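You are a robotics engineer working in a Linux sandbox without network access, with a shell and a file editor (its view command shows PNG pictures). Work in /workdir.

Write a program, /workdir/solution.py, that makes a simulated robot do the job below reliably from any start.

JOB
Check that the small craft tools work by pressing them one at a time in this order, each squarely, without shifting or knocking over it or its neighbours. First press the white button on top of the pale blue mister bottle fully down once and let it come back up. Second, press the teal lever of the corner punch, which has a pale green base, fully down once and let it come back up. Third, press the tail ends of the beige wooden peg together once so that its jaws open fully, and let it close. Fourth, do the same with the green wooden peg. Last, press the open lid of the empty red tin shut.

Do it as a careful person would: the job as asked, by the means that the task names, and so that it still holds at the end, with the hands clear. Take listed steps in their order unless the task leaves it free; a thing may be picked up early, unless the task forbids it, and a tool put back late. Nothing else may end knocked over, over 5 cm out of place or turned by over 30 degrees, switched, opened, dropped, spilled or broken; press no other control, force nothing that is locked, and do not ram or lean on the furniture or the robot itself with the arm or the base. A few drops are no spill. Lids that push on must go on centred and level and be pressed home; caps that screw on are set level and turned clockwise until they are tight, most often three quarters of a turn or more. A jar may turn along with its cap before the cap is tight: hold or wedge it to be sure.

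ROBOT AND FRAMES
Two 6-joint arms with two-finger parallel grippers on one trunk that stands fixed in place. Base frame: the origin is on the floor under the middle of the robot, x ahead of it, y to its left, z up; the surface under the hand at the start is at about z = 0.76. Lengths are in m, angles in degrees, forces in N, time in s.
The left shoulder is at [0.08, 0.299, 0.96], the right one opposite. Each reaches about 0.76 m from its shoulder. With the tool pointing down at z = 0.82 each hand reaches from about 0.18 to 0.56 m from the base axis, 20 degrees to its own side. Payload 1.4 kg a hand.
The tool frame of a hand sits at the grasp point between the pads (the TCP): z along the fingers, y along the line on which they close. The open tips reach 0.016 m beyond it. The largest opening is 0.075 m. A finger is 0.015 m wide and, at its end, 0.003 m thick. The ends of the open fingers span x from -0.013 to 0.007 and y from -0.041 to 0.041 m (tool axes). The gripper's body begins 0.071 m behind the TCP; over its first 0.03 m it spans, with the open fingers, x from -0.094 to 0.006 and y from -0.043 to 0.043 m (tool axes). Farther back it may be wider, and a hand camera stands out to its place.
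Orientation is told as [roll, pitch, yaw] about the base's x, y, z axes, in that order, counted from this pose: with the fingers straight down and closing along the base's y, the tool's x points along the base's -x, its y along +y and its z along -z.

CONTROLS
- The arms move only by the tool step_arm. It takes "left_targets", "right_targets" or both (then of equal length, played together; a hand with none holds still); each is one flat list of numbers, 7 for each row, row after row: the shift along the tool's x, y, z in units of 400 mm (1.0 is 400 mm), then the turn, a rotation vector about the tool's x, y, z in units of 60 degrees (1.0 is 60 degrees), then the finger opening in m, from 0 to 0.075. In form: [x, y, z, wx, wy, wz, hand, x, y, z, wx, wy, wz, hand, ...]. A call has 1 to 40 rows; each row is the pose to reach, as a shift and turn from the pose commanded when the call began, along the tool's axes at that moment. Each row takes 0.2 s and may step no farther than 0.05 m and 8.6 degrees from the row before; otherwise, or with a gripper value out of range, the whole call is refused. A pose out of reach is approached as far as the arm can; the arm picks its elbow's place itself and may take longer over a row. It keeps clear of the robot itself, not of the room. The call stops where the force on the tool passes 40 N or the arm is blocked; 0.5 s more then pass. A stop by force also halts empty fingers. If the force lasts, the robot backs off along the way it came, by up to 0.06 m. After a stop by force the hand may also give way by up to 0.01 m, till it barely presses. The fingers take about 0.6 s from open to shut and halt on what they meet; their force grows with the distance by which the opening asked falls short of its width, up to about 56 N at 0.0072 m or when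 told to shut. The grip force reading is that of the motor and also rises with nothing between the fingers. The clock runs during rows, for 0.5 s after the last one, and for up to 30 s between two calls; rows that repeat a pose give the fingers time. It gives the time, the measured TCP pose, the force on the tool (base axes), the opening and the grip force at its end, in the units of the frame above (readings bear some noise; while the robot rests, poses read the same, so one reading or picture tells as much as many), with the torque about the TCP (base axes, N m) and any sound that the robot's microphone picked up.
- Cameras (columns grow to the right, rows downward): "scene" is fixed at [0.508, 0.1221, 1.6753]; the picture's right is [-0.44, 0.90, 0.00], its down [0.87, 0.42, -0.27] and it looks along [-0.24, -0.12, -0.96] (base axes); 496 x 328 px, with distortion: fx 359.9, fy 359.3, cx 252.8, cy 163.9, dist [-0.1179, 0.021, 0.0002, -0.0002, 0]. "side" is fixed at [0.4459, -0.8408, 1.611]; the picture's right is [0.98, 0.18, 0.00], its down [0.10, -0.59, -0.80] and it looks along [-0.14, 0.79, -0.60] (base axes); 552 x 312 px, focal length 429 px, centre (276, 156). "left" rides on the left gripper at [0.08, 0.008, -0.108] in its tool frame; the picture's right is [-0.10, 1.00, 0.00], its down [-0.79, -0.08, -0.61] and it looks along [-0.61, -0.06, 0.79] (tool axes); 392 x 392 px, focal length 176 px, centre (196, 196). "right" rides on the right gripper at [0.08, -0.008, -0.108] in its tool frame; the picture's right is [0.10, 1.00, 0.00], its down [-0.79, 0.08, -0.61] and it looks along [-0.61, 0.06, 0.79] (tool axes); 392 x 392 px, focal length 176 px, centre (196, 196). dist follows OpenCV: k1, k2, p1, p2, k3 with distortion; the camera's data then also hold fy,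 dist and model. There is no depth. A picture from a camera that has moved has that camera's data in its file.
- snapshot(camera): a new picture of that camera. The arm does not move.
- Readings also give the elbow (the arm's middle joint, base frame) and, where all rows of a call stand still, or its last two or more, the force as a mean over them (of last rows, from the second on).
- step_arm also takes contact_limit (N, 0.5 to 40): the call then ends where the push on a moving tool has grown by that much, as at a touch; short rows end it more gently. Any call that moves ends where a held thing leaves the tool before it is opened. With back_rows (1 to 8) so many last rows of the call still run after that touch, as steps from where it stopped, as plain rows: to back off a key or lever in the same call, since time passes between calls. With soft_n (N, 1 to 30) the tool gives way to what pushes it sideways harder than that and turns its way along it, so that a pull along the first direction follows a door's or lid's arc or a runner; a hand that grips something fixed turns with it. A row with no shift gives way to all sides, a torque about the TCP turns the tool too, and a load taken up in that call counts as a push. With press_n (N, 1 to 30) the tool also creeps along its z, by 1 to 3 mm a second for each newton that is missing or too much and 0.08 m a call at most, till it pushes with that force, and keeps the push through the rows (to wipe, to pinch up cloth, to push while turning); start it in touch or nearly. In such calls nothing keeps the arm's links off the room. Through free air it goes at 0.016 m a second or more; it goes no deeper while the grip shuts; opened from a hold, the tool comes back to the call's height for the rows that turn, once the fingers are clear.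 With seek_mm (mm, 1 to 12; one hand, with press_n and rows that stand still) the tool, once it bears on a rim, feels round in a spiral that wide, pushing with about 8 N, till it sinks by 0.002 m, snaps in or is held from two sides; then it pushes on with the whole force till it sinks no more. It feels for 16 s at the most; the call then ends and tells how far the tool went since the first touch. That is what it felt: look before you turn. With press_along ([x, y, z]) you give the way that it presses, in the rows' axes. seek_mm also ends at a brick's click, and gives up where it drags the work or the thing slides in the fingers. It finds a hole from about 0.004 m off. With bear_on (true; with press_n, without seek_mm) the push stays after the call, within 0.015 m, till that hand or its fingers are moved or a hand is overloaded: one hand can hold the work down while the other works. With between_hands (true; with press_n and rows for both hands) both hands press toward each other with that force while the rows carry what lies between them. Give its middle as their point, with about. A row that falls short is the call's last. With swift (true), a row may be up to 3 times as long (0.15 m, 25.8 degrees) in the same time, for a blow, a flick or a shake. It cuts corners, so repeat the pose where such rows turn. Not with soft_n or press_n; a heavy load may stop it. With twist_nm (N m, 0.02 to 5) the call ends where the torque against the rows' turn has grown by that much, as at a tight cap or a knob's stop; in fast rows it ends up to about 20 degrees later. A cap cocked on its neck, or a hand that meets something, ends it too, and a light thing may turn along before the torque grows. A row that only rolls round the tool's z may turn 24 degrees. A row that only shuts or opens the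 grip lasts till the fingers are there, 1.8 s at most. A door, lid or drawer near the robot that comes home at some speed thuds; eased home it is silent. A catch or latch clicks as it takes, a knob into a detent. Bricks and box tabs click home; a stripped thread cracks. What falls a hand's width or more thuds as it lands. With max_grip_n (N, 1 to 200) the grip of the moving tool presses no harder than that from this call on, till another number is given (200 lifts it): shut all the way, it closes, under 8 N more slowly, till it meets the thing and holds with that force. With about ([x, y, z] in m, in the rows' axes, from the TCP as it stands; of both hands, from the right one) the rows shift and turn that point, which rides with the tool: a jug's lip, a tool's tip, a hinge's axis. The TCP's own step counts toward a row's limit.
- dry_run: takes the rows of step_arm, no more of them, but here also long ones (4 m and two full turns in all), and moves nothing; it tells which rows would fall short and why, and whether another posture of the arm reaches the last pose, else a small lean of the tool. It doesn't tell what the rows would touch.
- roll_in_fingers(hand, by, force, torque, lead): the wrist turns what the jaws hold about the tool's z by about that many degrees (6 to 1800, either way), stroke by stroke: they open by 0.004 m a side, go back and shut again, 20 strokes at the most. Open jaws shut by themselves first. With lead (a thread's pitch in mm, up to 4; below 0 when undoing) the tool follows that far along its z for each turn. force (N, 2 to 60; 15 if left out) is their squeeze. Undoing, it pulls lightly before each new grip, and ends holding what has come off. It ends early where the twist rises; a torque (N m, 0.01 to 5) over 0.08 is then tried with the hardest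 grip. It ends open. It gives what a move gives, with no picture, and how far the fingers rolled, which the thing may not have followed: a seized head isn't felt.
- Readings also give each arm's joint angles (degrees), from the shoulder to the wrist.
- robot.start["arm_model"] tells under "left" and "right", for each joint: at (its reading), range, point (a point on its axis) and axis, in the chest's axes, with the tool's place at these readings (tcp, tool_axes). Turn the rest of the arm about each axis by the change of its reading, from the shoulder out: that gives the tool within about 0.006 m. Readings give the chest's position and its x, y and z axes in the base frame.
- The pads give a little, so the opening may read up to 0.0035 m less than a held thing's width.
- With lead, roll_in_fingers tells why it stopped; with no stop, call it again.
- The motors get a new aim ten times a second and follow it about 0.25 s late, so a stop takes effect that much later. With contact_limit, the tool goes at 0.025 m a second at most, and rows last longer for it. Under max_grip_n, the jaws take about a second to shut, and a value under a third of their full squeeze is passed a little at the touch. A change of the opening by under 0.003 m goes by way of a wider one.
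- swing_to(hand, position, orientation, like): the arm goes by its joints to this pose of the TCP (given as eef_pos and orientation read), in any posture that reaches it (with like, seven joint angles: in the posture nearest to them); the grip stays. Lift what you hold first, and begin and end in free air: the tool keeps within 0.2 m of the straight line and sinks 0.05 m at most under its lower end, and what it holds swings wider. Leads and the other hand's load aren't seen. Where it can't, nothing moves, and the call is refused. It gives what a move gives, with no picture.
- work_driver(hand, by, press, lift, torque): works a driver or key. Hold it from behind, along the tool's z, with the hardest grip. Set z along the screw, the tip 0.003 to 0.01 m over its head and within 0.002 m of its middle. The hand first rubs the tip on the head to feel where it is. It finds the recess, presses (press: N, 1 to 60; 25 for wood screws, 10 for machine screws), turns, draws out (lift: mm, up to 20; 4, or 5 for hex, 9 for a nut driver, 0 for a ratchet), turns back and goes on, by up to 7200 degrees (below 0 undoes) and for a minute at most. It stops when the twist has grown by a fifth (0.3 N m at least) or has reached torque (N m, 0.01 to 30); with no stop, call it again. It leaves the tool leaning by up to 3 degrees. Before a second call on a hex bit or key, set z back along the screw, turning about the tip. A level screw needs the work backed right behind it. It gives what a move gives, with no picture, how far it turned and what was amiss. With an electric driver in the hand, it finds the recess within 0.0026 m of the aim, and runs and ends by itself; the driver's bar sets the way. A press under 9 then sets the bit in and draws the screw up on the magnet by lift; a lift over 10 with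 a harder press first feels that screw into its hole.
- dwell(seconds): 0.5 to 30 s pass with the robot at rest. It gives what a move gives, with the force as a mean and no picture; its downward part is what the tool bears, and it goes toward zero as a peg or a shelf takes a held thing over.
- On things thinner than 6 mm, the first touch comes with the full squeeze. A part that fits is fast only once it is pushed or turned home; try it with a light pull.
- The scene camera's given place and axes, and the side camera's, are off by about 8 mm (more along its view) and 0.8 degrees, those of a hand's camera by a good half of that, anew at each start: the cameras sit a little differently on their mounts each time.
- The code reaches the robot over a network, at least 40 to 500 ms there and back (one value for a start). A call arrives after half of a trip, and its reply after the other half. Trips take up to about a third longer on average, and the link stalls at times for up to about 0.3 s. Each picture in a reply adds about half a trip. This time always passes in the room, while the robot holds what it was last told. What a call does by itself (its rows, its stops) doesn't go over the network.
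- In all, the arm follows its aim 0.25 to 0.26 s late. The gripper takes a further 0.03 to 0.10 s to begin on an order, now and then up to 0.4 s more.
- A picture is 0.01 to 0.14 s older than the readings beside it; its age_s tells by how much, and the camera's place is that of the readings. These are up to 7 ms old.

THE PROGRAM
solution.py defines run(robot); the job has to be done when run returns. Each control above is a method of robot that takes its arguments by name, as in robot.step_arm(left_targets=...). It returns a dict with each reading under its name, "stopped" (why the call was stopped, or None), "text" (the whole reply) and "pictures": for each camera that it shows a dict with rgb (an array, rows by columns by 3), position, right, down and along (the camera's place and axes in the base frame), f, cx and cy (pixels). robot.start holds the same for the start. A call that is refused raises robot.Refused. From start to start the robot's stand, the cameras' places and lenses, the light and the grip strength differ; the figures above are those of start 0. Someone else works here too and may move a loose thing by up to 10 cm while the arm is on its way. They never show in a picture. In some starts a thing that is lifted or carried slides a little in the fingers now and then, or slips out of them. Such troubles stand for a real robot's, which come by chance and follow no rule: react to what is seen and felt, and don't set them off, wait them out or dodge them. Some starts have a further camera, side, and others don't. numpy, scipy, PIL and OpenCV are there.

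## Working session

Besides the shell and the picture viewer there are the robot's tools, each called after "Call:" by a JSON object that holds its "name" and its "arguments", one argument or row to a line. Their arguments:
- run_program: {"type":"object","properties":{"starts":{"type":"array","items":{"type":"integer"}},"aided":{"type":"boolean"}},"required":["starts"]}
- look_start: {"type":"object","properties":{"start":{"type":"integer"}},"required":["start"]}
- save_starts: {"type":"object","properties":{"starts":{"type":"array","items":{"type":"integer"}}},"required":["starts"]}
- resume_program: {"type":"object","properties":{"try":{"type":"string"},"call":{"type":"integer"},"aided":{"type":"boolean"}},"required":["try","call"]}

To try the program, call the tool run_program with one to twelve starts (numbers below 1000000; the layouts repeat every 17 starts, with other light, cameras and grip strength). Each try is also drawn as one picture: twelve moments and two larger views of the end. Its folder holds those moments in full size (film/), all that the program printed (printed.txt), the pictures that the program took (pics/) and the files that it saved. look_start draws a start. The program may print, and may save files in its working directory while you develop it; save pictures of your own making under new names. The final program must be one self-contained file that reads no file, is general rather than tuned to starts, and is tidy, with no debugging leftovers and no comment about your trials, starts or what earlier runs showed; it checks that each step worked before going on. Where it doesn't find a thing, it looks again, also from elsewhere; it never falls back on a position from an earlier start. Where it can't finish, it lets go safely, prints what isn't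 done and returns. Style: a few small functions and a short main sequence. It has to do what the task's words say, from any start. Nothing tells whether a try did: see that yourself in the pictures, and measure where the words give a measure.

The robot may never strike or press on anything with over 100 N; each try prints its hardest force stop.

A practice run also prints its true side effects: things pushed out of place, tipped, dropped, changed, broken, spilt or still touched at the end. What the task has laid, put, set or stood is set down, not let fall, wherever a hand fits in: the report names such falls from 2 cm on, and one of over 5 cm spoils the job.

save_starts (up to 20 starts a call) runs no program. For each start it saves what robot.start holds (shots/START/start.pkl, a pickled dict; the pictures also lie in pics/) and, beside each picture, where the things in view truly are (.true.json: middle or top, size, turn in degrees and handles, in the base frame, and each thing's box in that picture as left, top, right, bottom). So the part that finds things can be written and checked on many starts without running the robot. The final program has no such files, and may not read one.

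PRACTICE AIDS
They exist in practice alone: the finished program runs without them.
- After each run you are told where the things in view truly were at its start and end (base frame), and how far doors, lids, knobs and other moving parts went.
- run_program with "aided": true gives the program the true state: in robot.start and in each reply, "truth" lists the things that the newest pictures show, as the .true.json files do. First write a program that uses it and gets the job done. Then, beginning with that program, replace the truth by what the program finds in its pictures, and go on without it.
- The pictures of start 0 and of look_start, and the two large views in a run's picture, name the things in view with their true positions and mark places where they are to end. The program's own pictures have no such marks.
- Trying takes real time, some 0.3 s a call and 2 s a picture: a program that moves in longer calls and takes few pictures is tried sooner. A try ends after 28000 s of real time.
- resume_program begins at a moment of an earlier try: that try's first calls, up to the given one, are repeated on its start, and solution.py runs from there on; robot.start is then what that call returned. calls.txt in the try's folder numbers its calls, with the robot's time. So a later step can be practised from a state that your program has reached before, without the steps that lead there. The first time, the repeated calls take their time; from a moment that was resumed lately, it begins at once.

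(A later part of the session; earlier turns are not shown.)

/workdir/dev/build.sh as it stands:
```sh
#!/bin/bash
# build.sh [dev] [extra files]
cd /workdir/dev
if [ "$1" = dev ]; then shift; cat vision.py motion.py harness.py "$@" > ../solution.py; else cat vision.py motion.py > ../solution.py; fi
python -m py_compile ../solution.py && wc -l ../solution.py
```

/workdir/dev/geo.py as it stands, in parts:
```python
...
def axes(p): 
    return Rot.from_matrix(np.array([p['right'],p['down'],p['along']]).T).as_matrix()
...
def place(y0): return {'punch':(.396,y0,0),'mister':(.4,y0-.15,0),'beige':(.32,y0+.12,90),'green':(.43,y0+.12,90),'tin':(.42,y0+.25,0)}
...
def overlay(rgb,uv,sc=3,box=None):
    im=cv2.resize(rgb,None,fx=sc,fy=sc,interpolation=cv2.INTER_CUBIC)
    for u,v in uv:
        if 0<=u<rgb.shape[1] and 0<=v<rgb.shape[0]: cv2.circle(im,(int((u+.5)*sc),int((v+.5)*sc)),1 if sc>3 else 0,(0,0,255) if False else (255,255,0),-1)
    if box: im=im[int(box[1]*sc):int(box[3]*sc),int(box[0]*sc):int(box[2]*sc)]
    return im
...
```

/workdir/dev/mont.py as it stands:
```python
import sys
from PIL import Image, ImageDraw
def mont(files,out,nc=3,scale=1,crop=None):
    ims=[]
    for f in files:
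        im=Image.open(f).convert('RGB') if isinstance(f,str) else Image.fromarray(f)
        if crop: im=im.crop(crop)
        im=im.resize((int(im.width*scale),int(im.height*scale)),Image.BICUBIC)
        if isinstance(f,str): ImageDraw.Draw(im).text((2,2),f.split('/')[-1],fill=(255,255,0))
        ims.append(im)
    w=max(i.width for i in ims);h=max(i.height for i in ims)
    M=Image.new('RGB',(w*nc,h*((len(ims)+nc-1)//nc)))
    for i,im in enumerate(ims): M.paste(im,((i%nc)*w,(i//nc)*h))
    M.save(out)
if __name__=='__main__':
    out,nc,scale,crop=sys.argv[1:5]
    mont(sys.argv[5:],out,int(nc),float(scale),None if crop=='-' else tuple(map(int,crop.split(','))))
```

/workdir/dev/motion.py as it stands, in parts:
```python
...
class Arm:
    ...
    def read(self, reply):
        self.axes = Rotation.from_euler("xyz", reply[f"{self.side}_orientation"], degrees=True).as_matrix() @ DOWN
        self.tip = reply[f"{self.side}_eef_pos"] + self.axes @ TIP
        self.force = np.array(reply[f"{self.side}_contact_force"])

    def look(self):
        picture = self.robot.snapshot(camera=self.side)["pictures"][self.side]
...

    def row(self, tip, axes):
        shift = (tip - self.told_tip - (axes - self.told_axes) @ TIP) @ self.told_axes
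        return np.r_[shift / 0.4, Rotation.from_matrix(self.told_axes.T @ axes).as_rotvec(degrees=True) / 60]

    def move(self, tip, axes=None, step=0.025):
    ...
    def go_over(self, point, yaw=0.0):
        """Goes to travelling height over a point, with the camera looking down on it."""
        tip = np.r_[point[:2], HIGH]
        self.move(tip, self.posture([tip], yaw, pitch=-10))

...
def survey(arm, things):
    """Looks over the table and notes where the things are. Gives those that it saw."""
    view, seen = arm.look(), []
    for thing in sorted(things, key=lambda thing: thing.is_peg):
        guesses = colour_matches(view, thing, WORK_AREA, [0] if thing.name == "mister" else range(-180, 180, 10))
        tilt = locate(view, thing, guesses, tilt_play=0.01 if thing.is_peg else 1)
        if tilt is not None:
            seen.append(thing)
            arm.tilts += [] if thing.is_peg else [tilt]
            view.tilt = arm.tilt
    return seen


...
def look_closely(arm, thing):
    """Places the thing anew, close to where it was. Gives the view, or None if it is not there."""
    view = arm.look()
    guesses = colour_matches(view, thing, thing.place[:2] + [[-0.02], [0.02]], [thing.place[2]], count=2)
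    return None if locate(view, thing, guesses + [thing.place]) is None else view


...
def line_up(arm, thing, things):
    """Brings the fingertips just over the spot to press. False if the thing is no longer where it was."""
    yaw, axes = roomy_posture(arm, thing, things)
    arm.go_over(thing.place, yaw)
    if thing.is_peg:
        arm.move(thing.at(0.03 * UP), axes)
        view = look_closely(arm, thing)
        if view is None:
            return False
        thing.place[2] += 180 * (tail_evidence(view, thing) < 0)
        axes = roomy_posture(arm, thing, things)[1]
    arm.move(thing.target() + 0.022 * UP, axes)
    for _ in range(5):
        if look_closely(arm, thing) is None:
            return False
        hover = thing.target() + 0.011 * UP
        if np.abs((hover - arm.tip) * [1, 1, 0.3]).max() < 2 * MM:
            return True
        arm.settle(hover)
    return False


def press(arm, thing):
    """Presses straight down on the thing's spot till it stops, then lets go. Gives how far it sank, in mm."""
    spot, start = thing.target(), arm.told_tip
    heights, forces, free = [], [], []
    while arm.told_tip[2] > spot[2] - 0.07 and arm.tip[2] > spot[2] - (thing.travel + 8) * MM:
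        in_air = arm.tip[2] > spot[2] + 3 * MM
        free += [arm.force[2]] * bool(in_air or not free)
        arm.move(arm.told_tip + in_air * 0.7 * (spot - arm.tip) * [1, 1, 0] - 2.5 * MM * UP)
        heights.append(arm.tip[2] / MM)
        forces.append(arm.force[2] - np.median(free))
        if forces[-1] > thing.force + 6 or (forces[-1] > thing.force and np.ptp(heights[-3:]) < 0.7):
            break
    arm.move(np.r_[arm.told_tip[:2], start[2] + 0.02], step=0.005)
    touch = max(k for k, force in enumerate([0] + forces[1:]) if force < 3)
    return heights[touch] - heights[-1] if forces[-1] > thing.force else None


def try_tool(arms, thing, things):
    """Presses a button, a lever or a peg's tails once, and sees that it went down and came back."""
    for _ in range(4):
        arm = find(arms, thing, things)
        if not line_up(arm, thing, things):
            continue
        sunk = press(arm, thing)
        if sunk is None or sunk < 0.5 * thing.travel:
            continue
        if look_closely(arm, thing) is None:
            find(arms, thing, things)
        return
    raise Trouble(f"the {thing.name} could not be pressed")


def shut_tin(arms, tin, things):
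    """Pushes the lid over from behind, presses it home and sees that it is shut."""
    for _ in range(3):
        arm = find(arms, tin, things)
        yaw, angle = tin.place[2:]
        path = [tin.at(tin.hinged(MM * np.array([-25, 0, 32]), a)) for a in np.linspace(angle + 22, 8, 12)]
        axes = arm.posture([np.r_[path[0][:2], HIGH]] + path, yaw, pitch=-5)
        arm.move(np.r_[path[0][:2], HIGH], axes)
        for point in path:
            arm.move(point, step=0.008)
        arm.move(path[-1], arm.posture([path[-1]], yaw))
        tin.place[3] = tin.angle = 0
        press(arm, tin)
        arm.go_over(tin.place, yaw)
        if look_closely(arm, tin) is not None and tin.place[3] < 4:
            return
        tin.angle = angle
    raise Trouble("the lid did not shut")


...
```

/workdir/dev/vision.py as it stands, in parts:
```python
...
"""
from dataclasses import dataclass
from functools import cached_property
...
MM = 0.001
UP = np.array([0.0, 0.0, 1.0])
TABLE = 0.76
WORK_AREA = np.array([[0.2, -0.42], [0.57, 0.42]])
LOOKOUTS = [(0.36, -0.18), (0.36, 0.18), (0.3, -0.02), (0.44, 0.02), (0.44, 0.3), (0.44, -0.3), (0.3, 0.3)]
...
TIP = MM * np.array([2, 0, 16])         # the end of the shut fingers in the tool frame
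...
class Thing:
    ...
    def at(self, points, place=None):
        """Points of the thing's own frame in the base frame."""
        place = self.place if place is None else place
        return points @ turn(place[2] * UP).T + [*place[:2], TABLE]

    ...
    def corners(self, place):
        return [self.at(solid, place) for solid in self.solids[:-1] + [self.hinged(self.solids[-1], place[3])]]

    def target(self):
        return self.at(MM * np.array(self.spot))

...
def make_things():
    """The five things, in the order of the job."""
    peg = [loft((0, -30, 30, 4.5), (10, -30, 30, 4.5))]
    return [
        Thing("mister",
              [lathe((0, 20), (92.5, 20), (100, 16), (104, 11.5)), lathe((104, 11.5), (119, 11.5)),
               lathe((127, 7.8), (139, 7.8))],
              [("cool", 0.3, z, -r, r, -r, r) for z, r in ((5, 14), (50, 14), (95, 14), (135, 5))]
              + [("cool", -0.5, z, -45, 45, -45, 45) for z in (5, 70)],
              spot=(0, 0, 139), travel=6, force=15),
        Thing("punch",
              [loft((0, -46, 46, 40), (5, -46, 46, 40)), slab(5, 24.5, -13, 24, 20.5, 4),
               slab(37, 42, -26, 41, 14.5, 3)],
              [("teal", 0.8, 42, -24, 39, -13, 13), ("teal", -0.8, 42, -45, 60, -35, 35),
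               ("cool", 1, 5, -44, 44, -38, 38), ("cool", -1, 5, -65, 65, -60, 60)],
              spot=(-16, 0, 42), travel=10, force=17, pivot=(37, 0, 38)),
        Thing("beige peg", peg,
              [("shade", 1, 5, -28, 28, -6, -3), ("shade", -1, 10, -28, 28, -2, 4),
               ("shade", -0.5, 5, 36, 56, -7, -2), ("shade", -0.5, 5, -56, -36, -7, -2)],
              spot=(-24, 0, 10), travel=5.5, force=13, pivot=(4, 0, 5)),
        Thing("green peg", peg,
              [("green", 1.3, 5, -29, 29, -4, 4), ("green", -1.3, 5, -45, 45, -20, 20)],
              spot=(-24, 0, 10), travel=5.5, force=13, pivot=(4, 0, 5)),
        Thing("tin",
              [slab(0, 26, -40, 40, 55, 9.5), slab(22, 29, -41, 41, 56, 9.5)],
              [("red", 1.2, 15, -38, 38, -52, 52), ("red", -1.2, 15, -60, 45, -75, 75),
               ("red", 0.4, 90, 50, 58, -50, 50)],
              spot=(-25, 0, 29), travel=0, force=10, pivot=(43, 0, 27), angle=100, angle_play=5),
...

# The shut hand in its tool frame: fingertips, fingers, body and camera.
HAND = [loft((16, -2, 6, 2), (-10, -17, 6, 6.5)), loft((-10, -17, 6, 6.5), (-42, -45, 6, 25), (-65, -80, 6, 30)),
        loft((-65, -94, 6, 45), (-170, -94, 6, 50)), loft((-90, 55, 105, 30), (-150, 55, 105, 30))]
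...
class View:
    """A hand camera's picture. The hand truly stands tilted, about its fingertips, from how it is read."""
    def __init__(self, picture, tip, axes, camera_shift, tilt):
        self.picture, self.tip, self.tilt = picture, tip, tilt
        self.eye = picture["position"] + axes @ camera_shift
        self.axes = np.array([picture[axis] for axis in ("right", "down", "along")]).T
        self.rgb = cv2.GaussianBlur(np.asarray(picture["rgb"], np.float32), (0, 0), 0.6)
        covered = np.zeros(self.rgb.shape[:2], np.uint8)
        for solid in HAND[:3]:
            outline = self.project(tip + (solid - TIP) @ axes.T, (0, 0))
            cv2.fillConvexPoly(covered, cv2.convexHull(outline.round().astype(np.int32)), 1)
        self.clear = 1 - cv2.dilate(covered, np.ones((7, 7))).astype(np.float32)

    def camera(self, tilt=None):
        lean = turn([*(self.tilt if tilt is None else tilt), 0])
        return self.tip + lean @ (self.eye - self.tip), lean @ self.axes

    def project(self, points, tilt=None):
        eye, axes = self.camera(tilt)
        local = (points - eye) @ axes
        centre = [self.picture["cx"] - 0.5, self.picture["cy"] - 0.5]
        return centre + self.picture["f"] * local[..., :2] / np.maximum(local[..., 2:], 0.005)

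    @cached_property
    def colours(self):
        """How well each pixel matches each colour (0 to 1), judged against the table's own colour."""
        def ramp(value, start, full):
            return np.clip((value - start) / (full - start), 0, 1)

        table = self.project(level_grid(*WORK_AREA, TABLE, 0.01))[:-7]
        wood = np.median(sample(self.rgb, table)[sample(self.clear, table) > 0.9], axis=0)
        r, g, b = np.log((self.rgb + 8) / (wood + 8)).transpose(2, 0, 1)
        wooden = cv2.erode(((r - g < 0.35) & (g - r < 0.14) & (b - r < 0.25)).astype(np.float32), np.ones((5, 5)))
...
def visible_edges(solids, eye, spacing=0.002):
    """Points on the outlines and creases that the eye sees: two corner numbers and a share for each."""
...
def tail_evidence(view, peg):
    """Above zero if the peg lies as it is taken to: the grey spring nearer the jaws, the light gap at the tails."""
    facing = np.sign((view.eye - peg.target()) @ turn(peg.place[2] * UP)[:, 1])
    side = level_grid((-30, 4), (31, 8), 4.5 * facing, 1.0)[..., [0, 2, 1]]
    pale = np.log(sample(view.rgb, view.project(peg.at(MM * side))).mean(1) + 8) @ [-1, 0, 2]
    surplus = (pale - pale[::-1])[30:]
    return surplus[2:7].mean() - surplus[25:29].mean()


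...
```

```bash
cd /workdir/dev; python - <<'E'
s=open('vision.py').read()
s=s.replace('''        covered = np.zeros(self.rgb.shape[:2], np.uint8)
        for solid in HAND[:3]:
            outline = self.project(tip + (solid - TIP) @ axes.T, (0, 0))
            cv2.fillConvexPoly(covered, cv2.convexHull(outline.round().astype(np.int32)), 1)
        self.clear = 1 - cv2.dilate(covered, np.ones((7, 7))).astype(np.float32)
''','''        self.clear = self.outside([tip + (solid - TIP) @ axes.T for solid in HAND[:3]], (0, 0))
''')
s=s.replace('''    @cached_property
''','''    def outside(self, solids, tilt):
        """A mask of the pixels that these solids leave free."""
        free = np.ones(self.rgb.shape[:2], np.float32)
        for solid in solids:
            cv2.fillConvexPoly(free, cv2.convexHull(self.project(solid, tilt).round().astype(np.int32)), 0)
        return cv2.erode(free, np.ones((7, 7)))

    @cached_property
''')
s=s.replace('''    """Above zero if the peg lies as it is taken to: the grey spring nearer the jaws, the light gap at the tails."""''','''    """Above zero if the tails are at the peg's -x: the grey spring is nearer the jaws, and the tails gape."""''')
open('vision.py','w').write(s)
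s=open('motion.py').read()
s=s.replace('''        thing.place[2] += 180 * (tail_evidence(view, thing) < 0)
''','''        thing.spot = (-24 if tail_evidence(view, thing) > 0 else 24, 0, 10)
''')
s=s.replace('''            view.tilt = arm.tilt
''','''            view.tilt = arm.tilt
            view.colours["shade"] *= view.outside(thing.corners(thing.place), tilt)
''')
s=s.replace('sorted(things, key=lambda thing: thing.is_peg)','sorted(things[::-1], key=lambda thing: thing.is_peg)')
open('motion.py','w').write(s)
E
./build.sh dev
```

```text
604 ../solution.py
```

Call:
{"name": "run_program", "arguments": {
  "starts": [0,104]
}}

```text
start 0: the program ran to its end; ended at 419 s after 233 calls; force stops 0; side effects: none; picture: runs/010_start0/film.png
truly, at the start (base frame, m): mister button middle [0.4, -0.15, 0.893], slid to -0.0 (shut 0.0, open 0.006); corner punch lever middle [0.404, 0.0, 0.799], turned to -0.0 degrees (shut 0.0, open 11.0); beige clip jaw middle [0.32, 0.125, 0.768], turned to -0.0 degrees (shut 0.0, open 12.0); green clip jaw middle [0.43, 0.125, 0.768], turned to -0.0 degrees (shut 0.0, open 12.0); clip tin lid middle [0.471, 0.25, 0.829], turned to 100.0 degrees (shut 0.0, open 115.0); corner punch middle [0.396, 0.0, 0.781], turned -90.0 degrees; water mister middle [0.4, -0.15, 0.82], turned -90.0 degrees; clip tin middle [0.42, 0.25, 0.773], turned -90.0 degrees; beige wooden clip middle [0.32, 0.12, 0.762], turned -90.0 degrees; green wooden clip middle [0.43, 0.12, 0.762], turned -90.0 degrees; long copper strip middle [0.624, 0.238, 0.765], turned 100.0 degrees; short copper strip middle [0.63, 0.262, 0.766], turned 68.0 degrees; copper spacer panel middle [0.587, 0.045, 0.766], turned -93.0 degrees; black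 card panel middle [0.587, 0.047, 0.765], turned -94.0 degrees; copper art deco frame middle [0.596, -0.054, 0.765], turned -95.0 degrees
truly, at the end (base frame, m): mister button middle [0.4, -0.15, 0.893], slid to -0.0 (shut 0.0, open 0.006); corner punch lever middle [0.404, -0.001, 0.799], turned to -0.0 degrees (shut 0.0, open 11.0); beige clip jaw middle [0.318, 0.122, 0.768], turned to -0.0 degrees (shut 0.0, open 12.0); green clip jaw middle [0.429, 0.121, 0.768], turned to -0.0 degrees (shut 0.0, open 12.0); clip tin lid middle [0.419, 0.25, 0.788], turned to -0.0 degrees (shut 0.0, open 115.0); clip tin middle [0.419, 0.25, 0.773], turned -90.0 degrees; water mister middle [0.4, -0.15, 0.82], turned -90.0 degrees; beige wooden clip middle [0.318, 0.117, 0.762], turned -90.0 degrees; cream card base middle [0.575, -0.505, 0.76], turned -88.0 degrees; green wooden clip middle [0.429, 0.116, 0.762], turned -91.0 degrees; white background panel middle [0.615, -0.35, 0.76], turned -92.0 degrees
truly, parts that move: mister button slides from 0 (shut) to 6 (open) mm: -0 at the start, -0 to 6 on the way, -0 at the end; corner punch lever turns from 0 (shut) to 11 (open) degrees: -0 at the start, -0 to 11 on the way, -0 at the end; beige clip jaw turns from 0 (shut) to 12 (open) degrees: -0 at the start, -0 to 11.5 on the way, -0 at the end; green clip jaw turns from 0 (shut) to 12 (open) degrees: -0 at the start, -0 to 11.5 on the way, -0 at the end; clip tin lid turns from 0 (shut) to 115 (open) degrees: 100 at the start, -0 to 100 on the way, -0 at the end; tweezer leg turns from 0 (shut) to 4 (open) degrees: -0 at the start, -0 to -0 on the way, -0 at the end
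Not done: tin (the tin was not found).

start 104: the program ran to its end; ended at 383 s after 248 calls; force stops 0; side effects: none; picture: runs/010_start104/film.png
truly, at the start (base frame, m): mister button middle [0.4, -0.2, 0.893], slid to -0.0 (shut 0.0, open 0.006); corner punch lever middle [0.404, -0.05, 0.799], turned to -0.0 degrees (shut 0.0, open 11.0); beige clip jaw middle [0.32, 0.075, 0.768], turned to -0.0 degrees (shut 0.0, open 12.0); green clip jaw middle [0.43, 0.075, 0.768], turned to -0.0 degrees (shut 0.0, open 12.0); clip tin lid middle [0.471, 0.2, 0.829], turned to 100.0 degrees (shut 0.0, open 115.0); beige wooden clip middle [0.32, 0.07, 0.762], turned -90.0 degrees; clip tin middle [0.42, 0.2, 0.773], turned -90.0 degrees; water mister middle [0.4, -0.2, 0.82], turned -90.0 degrees; green wooden clip middle [0.43, 0.07, 0.762], turned -90.0 degrees; corner punch middle [0.396, -0.05, 0.781], turned -90.0 degrees; cream card base middle [0.575, -0.555, 0.76], turned -88.0 degrees; white background panel middle [0.615, -0.4, 0.76], turned -92.0 degrees; long copper strip middle [0.624, 0.188, 0.765], turned 100.0 degrees; black card panel middle [0.587, -0.003, 0.765], turned -94.0 degrees; copper spacer panel middle [0.587, -0.005, 0.766], turned -93.0 degrees
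truly, at the end (base frame, m): mister button middle [0.4, -0.2, 0.893], slid to -0.0 (shut 0.0, open 0.006); corner punch lever middle [0.404, -0.05, 0.799], turned to -0.0 degrees (shut 0.0, open 11.0); beige clip jaw middle [0.319, 0.071, 0.768], turned to -0.0 degrees (shut 0.0, open 12.0); green clip jaw middle [0.43, 0.07, 0.768], turned to -0.0 degrees (shut 0.0, open 12.0); clip tin lid middle [0.419, 0.2, 0.788], turned to -0.0 degrees (shut 0.0, open 115.0); water mister middle [0.4, -0.2, 0.82], turned -90.0 degrees; clip tin middle [0.419, 0.2, 0.773], turned -90.0 degrees; cream card base middle [0.575, -0.555, 0.76], turned -88.0 degrees; beige wooden clip middle [0.319, 0.066, 0.762], turned -90.0 degrees; ruler middle [0.515, 0.72, 0.761], turned -89.0 degrees
truly, parts that move: mister button slides from 0 (shut) to 6 (open) mm: -0 at the start, -0 to 6 on the way, -0 at the end; corner punch lever turns from 0 (shut) to 11 (open) degrees: -0 at the start, -0 to 11 on the way, -0 at the end; beige clip jaw turns from 0 (shut) to 12 (open) degrees: -0 at the start, -0 to 11.5 on the way, -0 at the end; green clip jaw turns from 0 (shut) to 12 (open) degrees: -0 at the start, -0 to 11.5 on the way, -0 at the end; clip tin lid turns from 0 (shut) to 115 (open) degrees: 100 at the start, -0 to 100 on the way, -0 at the end; sliding press bed slides from 0 (shut) to 170 (open) mm: 0 at the start, 0 to 0 on the way, 0 at the end; press crank turns from 0 (shut) to 360 (open) degrees: 0 at the start, 0 to 0 on the way, 0 at the end; tweezer leg turns from 0 (shut) to 4 (open) degrees: -0 at the start, -0 to -0 on the way, -0 at the end
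Not done: tin (the tin was not found).
```

```bash
cd /workdir; for r in 0 104; do grep -A1 -E "^(PRESS (beige|green)|TAIL)" runs/010_start$r/trace.txt | grep -v -e '^--' -e '^look'; grep -A3 "PRESS tin" runs/010_start$r/trace.txt; done; cd dev; cat > show.py <<'E'
"""show.py run looks [half] [scale] [nc]: crops round the fingertip with the best fits drawn"""
import sys,pickle,geo
from vision import *
from mont import mont
def view(e): return View(e['p'],e['tip'],e['axes'],e['shift'],e['tilt'])
def pic(e,half=196,sc=1.5,cy=None,draw=True):
    T={t.name:t for t in make_things()};v=view(e);uv=[np.zeros((0,2))]
    for n,ok,c in e['fits']:
        if c and draw and (ok or len(e['fits'])==1):
            th=T[n];place,tilt=c[0][3:5];f,s,sh=visible_edges(th.corners(place),v.camera(tilt)[0]);C=np.vstack(th.corners(place));uv.append(v.project(C[f]*(1-sh)+C[s]*sh,tilt))
    c=np.clip(v.project(e['tip'])*[1,1] if cy is None else [196,cy],half,392-half).astype(int)
    return geo.overlay(np.ascontiguousarray(e['p']['rgb']),np.vstack(uv),sc,(c[0]-half,c[1]-half,c[0]+half,c[1]+half))
def load(run): return pickle.load(open('/workdir/runs/%s/log.pkl'%run,'rb'))
if __name__=='__main__':
    a=sys.argv[2:]+[None]*4;ims=[]
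    for spec in sys.argv[1].split():
        run,ks=spec.split(':');L=load(run)[0];ims+=[pic(L[int(k)],int(a[0] or 196),float(a[1] or 1.5)) for k in ks.split(',')]
    mont(ims,'/tmp/m.png',int(a[2] or min(3,len(ims))),1)
E
k0=$(grep -A2 "PRESS tin" ../runs/010_start0/trace.txt | grep look | cut -d' ' -f2);k1=$(grep -A2 "PRESS tin" ../runs/010_start104/trace.txt | grep look | cut -d' ' -f2); python show.py "010_start0:$k0 010_start104:$k1"
```

```text
TAIL beige peg -0.82 yaw -91
PRESS beige peg 7.483468467384455 | 8.7/2 7.0/3 4.3/2 2.5/1 0.6/2 0.2/4 0.0/5 -1.7/6 -2.3/6 -4.1/6 -6.0/8 -6.2/9 -6.4/11 -6.5/12 -6.8/13 -6.9/15 -7.3/15 23.0/-2
   xy 1,0 0,-0 0,0 0,0 0,-0 0,-0 1,-0 0,-1 1,-1 1,-1 1,-1 1,-2 1,-2 0,-3 0,-3 0,-3 0,-4 -7,3
TAIL green peg 0.46 yaw 89
PRESS green peg 7.584971807064903 | 9.1/1 7.6/1 6.4/1 4.5/2 1.6/1 0.6/3 0.3/2 -0.4/4 -1.2/5 -1.6/5 -3.5/6 -3.8/7 -5.6/8 -6.3/8 -6.6/9 -6.8/10 -7.1/10 -7.2/12 -7.5/12 -7.7/14 -7.8/13 -8.0/15 19.5/-3
   xy 0,0 0,0 2,-1 2,-1 1,-1 1,-1 1,-1 1,-1 1,-1 1,-1 1,-1 1,-2 2,-1 2,-2 2,-2 2,-2 2,-3 2,-3 2,-4 2,-4 2,-4 3,-5 -7,2
PRESS tin 1.3000000000000682 | 14.0/2 11.2/1 9.9/2 6.7/2 4.0/2 2.4/2 0.1/3 -0.2/3 -0.4/4 -0.7/6 -0.9/7 -1.1/9 -1.3/9 -1.4/11 -1.7/14 26.4/-2
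   xy 2,1 2,0 2,0 -1,0 -1,0 0,0 0,-0 0,-0 0,-0 1,0 1,-0 1,-0 1,-0 1,-0 1,-0 -6,0
look 22 look_closely<shut_tin left [0.4227 0.252  0.9352] ori [ -2.1 -12.7  -0.7] tilt [1.7 3.3]
    tin no 0.16=0.62*0.25 @0.4235 0.2565 y-1 a-6 t1.7 3.3 | 0.15=0.60*0.25 @0.4234 0.2564 y-1 a-5 t1.7 3.3
TAIL beige peg -0.57 yaw -93
PRESS beige peg 7.975771688485679 | 9.8/2 7.6/2 4.8/0 2.2/1 -0.4/2 -0.8/4 -0.8/4 -1.2/5 -2.4/5 -4.3/6 -5.7/6 -7.5/7 -7.7/8 -7.9/10 -8.2/11 -8.3/11 -8.5/13 -8.6/14 -8.8/15 22.0/-2
   xy 0,-1 1,-2 -1,-0 -0,-0 -0,-0 -0,-0 -0,-1 -0,-1 -0,-1 -0,-1 -1,-2 -1,-2 -1,-2 -1,-2 -1,-3 -1,-3 -1,-4 -1,-4 -1,-5 -5,1
TAIL green peg -0.57 yaw -94
PRESS green peg 8.993008521145498 | 8.9/2 5.5/0 2.8/1 0.8/0 -0.6/2 -1.1/2 -1.2/2 -1.6/4 -1.9/4 -2.2/5 -4.0/6 -4.5/6 -5.9/6 -7.7/7 -8.2/8 -8.6/9 -8.9/10 -9.1/10 -9.3/11 -9.5/11 -9.7/12 -9.6/13 -9.7/13 -10.1/15 17.0/-2
   xy -1,1 -1,1 -0,0 -0,-0 1,-1 2,-1 2,-1 2,-2 2,-2 2,-2 2,-3 2,-3 2,-3 2,-3 2,-4 3,-4 3,-4 3,-5 3,-5 3,-6 3,-6 3,-7 3,-7 3,-8 -5,0
PRESS tin 1.701466301618666 | 13.4/1 11.3/0 9.5/1 7.3/2 4.1/2 2.3/2 -0.3/2 -1.3/2 -1.6/5 -1.8/5 -2.1/7 -2.3/6 -2.6/9 -2.6/10 -2.8/11 -3.0/13 26.4/-1
   xy 0,-1 0,-1 2,-1 1,-1 0,-0 0,-0 0,-0 0,0 0,0 0,0 0,0 0,0 0,0 0,0 0,0 0,-0 -6,1
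look 24 look_closely<shut_tin left [0.4255 0.197  0.9335] ori [ -0.9 -10.7  -3.8] tilt [0.9 1.5]
    tin no 0.18=0.62*0.29 @0.4252 0.1985 y-4 a1 t0.9 1.5 | 0.18=0.62*0.29 @0.4252 0.1985 y-4 a1 t0.9 1.5
```

View /tmp/m.png

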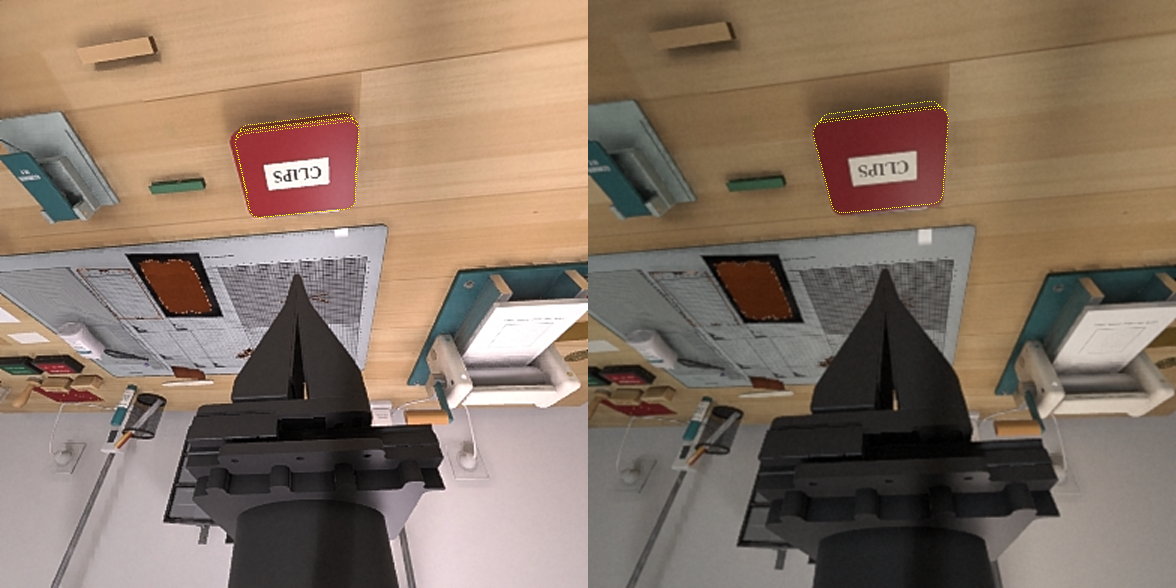

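```bash
cd /workdir/dev; cat > t.py <<'E'
from show import *
np.set_printoptions(suppress=True,precision=1,linewidth=220)
for run in('010_start0','010_start104'):
    L,S=load(run)
    for k in sorted({e[0] for e in S}):
        s=[e for e in S if e[0]==k]
        if max(e[4][2] for e in s)<10: continue
        s=[e for e in s if e[4][2]>1.5][-22:];F=np.array([e[4] for e in s]);out=s[-1][3][:2]-[.06,.3 if s[0][1]=='left' else -.3];r=np.linalg.norm(out);out/=r
        print(run,L[k-1]['fits'][0][0],s[0][1],'r %.2f'%r,out)
        print('  Fz ',F[::2,2]);print('  rad',F[::2,:2]@out);print('  tan',F[::2,:2]@[-out[1],out[0]])
s=pickle.load(open('../shots/0/start.pkl','rb'));print(s['arm_model']['left'])
E
python t.py; cat kin.py
```

```text
010_start0 mister right r 0.37 [0.9 0.4]
  Fz  [ 1.7  2.5  3.7  6.3  8.2 10.5 11.7 13.7 13.8 15.2 20.2]
  rad [ 1.4 -0.1 -1.4  4.5  5.6  5.8  5.6  5.4  4.6  2.1  2.5]
  tan [-0.1 -0.1 -0.1 -0.2 -0.4  0.2 -0.3 -0.4 -0.4  0.   0.1]
010_start0 punch left r 0.45 [ 0.7 -0.7]
  Fz  [ 4.   5.5  6.6  8.6  9.1 10.2 11.9 14.1 15.  17.4 18.2]
  rad [ 1.6  1.4 -2.6 -0.1 -1.9 -0.8 -1.8 -0.7 -2.3 -3.  -3.5]
  tan [-0.2  0.7  0.1  0.4 -0.5  0.9  0.8  0.6  1.2  0.9  0.6]
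010_start0 beige peg left r 0.34 [ 0.8 -0.6]
  Fz  [ 2.1  2.3  4.   6.3  6.4  9.  11.9 14.8]
  rad [ 0.  -0.6 -1.7 -2.   0.7 -1.3 -1.  -2.8]
  tan [0.3 0.  1.3 1.2 1.3 1.5 0.1 0.5]
010_start0 green peg left r 0.43 [ 0.9 -0.5]
  Fz  [ 1.6  1.8  4.6  6.1  7.8  9.  10.3 12.4 13.1]
  rad [-0.1 -0.3  1.7 -2.5 -1.2 -0.3 -3.  -5.4 -4.9]
  tan [ 0.9  0.4 -0.2  0.4 -0.1  1.2  0.8  0.7  0. ]
010_start0 tin left r 0.34 [ 1.  -0.1]
  Fz  [ 2.   1.7  2.8  4.2  7.4  9.4 13.5]
  rad [ 0.6 -0.6 -0.2  0.  -0.5 -2.3 -2.1]
  tan [-0.1  1.6  0.8  0.   0.5  1.5  0.2]
010_start104 mister right r 0.36 [1.  0.3]
  Fz  [ 2.   1.9  4.3  5.6  8.9  9.1 12.4 13.7 15.7 18.5]
  rad [-0.4 -0.4  1.8  2.9  4.4  3.1  5.2  4.9  4.6  2.5]
  tan [ 0.3  1.2 -0.   0.3 -0.2 -0.  -0.2  0.4 -0.6 -0. ]
010_start104 punch right r 0.42 [0.8 0.6]
  Fz  [ 3.6  4.5  4.8  6.5  8.5  9.9 10.7 12.6 15.9 17. ]
  rad [ 0.9 -0.1  1.1 -0.9 -0.5 -0.7 -0.1 -1.4  0.7  1.4]
  tan [ 0.3  0.7 -0.1  0.1  0.2 -0.2  0.1 -0.4 -0.7 -0.9]
010_start104 beige peg left r 0.37 [ 0.7 -0.7]
  Fz  [ 1.6  3.5  4.8  6.3  6.6 10.  11.  14. ]
  rad [-2.2 -0.5 -0.9 -1.3 -2.3 -1.4 -3.3 -3.7]
  tan [ 0.3  0.3  0.5 -0.3 -0.  -0.2  0.2 -0.5]
010_start104 green peg left r 0.46 [ 0.8 -0.6]
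  Fz  [ 1.8  1.8  3.6  5.2  5.5  7.   9.   9.9 11.  12.8 14.7]
  rad [-3.8 -3.1  1.6  0.3  0.8 -1.7  1.2 -2.  -1.4 -2.  -5.9]
  tan [-0.4  1.   0.6 -0.3 -0.3  0.2  0.5  0.9  0.5  1.3  0.2]
010_start104 tin left r 0.36 [ 1.  -0.3]
  Fz  [ 1.6  2.1  1.6  5.3  6.4 10.3 12.9]
  rad [-0.5 -0.3  1.  -0.2  0.9  1.2 -0.1]
  tan [-0.  -1.1 -1.3 -0.4 -1.  -0.5  0.2]
{'at': [2.19, 9.17, 0.0, 89.72, 80.7, 90.38, 2.25], 'range': [[-148.0, 173.0], [-88.0, 118.0], [0.0, 0.0], [2.0, 175.0], [-88.0, 88.0], [2.0, 178.0], [-118.0, 118.0]], 'point': [[0.06, 0.3, -0.0409], [0.08, 0.2992, 0.0], [0.08, 0.2992, 0.0], [0.122, 0.2976, 0.2606], [0.3732, 0.288, 0.282], [0.4132, 0.2865, 0.2083], [0.374, 0.2882, 0.1727]], 'axis': [[0.0, 0.0, -1.0], [0.0382, 0.9993, 0.0], [0.0, 0.0, 0.0], [0.0382, 0.9993, 0.0], [0.0382, 0.9993, 0.0], [0.9992, -0.0382, 0.0071], [-0.0073, -0.0063, 1.0]], 'slides': [False, False, False, False, False, False, False], 'tcp': [0.3309, 0.289, 0.0414], 'tool_axes': [[-1.0, -0.0011, -0.0073], [-0.0011, 1.0, 0.0063], [0.0073, 0.0063, -1.0]]}
def fk(m,q,chest=np.array([0,0,.96])):
    R=np.eye(3);t=np.zeros(3);ax=[];pt=[]
    for a,p,d in zip(m['axis'],m['point'],np.radians(np.array(q)-m['at'])):
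        a=np.array(a);p=np.array(p);ax.append(R@a);pt.append(R@p+t)
        Q=Rot.from_rotvec(a*d).as_matrix()
        t=t+R@(p-Q@p);R=R@Q
    P=R@m['tcp']+t
    J=np.array([np.r_[np.cross(a,P-p),a] for a,p in zip(ax,pt)]).T
    return P+chest,R@np.array(m['tool_axes']).T,J
def ik(m,p,R,q=None):
    q=np.array([20,35,0,80,60,90,20.] if q is None else q,float);lo,hi=np.array(m['range']).T
    for i in range(60):
        P,Q,J=fk(m,q)
        e=np.r_[p-P,Rot.from_matrix(R@Q.T).as_rotvec()]
        if np.abs(e).max()<2e-4: return q,True
        dq=J.T@np.linalg.solve(J@J.T+1e-5*np.eye(6),e)
        q=np.clip(q+np.degrees(dq)/max(1,np.abs(dq).max()/.3),lo,hi)
    return q,False
```

```bash
cd /workdir/dev; python - <<'E'
s=open('vision.py').read()
s=s.replace('travel=6, force=15','travel=6, force=14').replace('travel=10, force=17','travel=10, force=14').replace('travel=5.5, force=13','travel=5.5, force=11')
s=s.replace('''# The shut hand in its''','''SHUT_TIN = [("red", 2, 29, -40, 40, -55, 55), ("red", -2, 29, -70, 70, -85, 85)]

# The shut hand in its''')
open('vision.py','w').write(s.replace('import dataclass','import dataclass, replace'))
s=open('motion.py').read()
s=s.replace('''        self.force = np.array(reply[f"{self.side}_contact_force"])
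''','''        self.force = np.array(reply[f"{self.side}_contact_force"])
        self.elbow = reply[f"{self.side}_elbow"]
''')
s=s.replace('''    def row(self''','''    def splay(self):
        """How far the soft joints let the fingertips go outward for each unit that they are pushed up."""
        levers = self.tip - [[0.08, 0.3, 0.96] * self.mirror, self.elbow]
        return -levers[:, 2] @ levers * LEVEL / (levers[:, :2] ** 2).sum()

    def row(self''')
a=s.index('def press(');b=s.index('def try_tool(')
s=s[:a]+'''def press(arm, thing):
    """Presses straight down on the thing's spot till it stops, then lets go. Gives how far it sank, in mm."""
    spot, splay, sag = thing.target(), arm.splay(), arm.tip[2] - arm.told_tip[2]
    start = aim = arm.told_tip
    heights, forces, free = [], [], []
    while aim[2] > spot[2] - 0.07 and arm.tip[2] > spot[2] - (thing.travel + 8) * MM:
        aim = aim + 0.5 * (spot - arm.tip) * LEVEL - 2.5 * MM * UP
        arm.move(aim - splay * (arm.tip[2] - arm.told_tip[2] - sag))
        if arm.tip[2] > spot[2] + 3 * MM or not free:
            free.append(arm.force[2])
            start = arm.told_tip
        heights.append(arm.tip[2] / MM)
        forces.append(arm.force[2] - np.median(free))
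        if forces[-1] > thing.force + 6 or (forces[-1] > thing.force and np.ptp(heights[-3:]) < 0.7):
            break
    arm.move(start + 0.008 * (UP + splay), step=0.005)
    arm.move(arm.told_tip + 0.02 * UP, step=0.005)
    touch = max(k for k, force in enumerate([0] + forces[1:]) if force < 3)
    return heights[touch] - heights[-1] if forces[-1] > thing.force else None


'''+s[b:]
s=s.replace('''        tin.place[3] = tin.angle = 0
        press(arm, tin)
        arm.go_over(tin.place, yaw)
        if look_closely(arm, tin) is not None and tin.place[3] < 4:
            return
        tin.angle = angle
''','''        shut = replace(tin, patches=SHUT_TIN, angle=0, place=np.r_[tin.place[:3], 0])
        press(arm, shut)
        arm.move(shut.at(np.array([-0.04, 0, 0.1])))
        if look_closely(arm, shut) is not None and shut.place[3] < 4:
            return
''')
open('motion.py','w').write(s)
s=open('vision.py').read()
s=s.replace('TABLE = 0.76\n','LEVEL = 1 - UP\nTABLE = 0.76\n');open('vision.py','w').write(s)
E
./build.sh dev
cat > summ.py <<'E'
import sys,glob,re
for f in sorted(glob.glob('/workdir/runs/%s_*/trace.txt'%sys.argv[1])):
    L=open(f).read().split('\n');s=f.split('/')[3][9:]+': '
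    for i,l in enumerate(L):
        if l.startswith('TAIL'): s+='T%s '%l.split()[3]
        if l.startswith('PRESS'):
            h,t=l.split('|');t=t.split();xy=L[i+1].split();v=h.split()[-1]
            s+='%s %s %s [%s %s] | '%(h[6:9],v[:4],t[-3],xy[-3],xy[-2])
        if l.startswith('END'): s+=l[4:]
        if l.strip()=='shift None': s+='CAL! '
    print(s)
E
```

```text
616 ../solution.py
```

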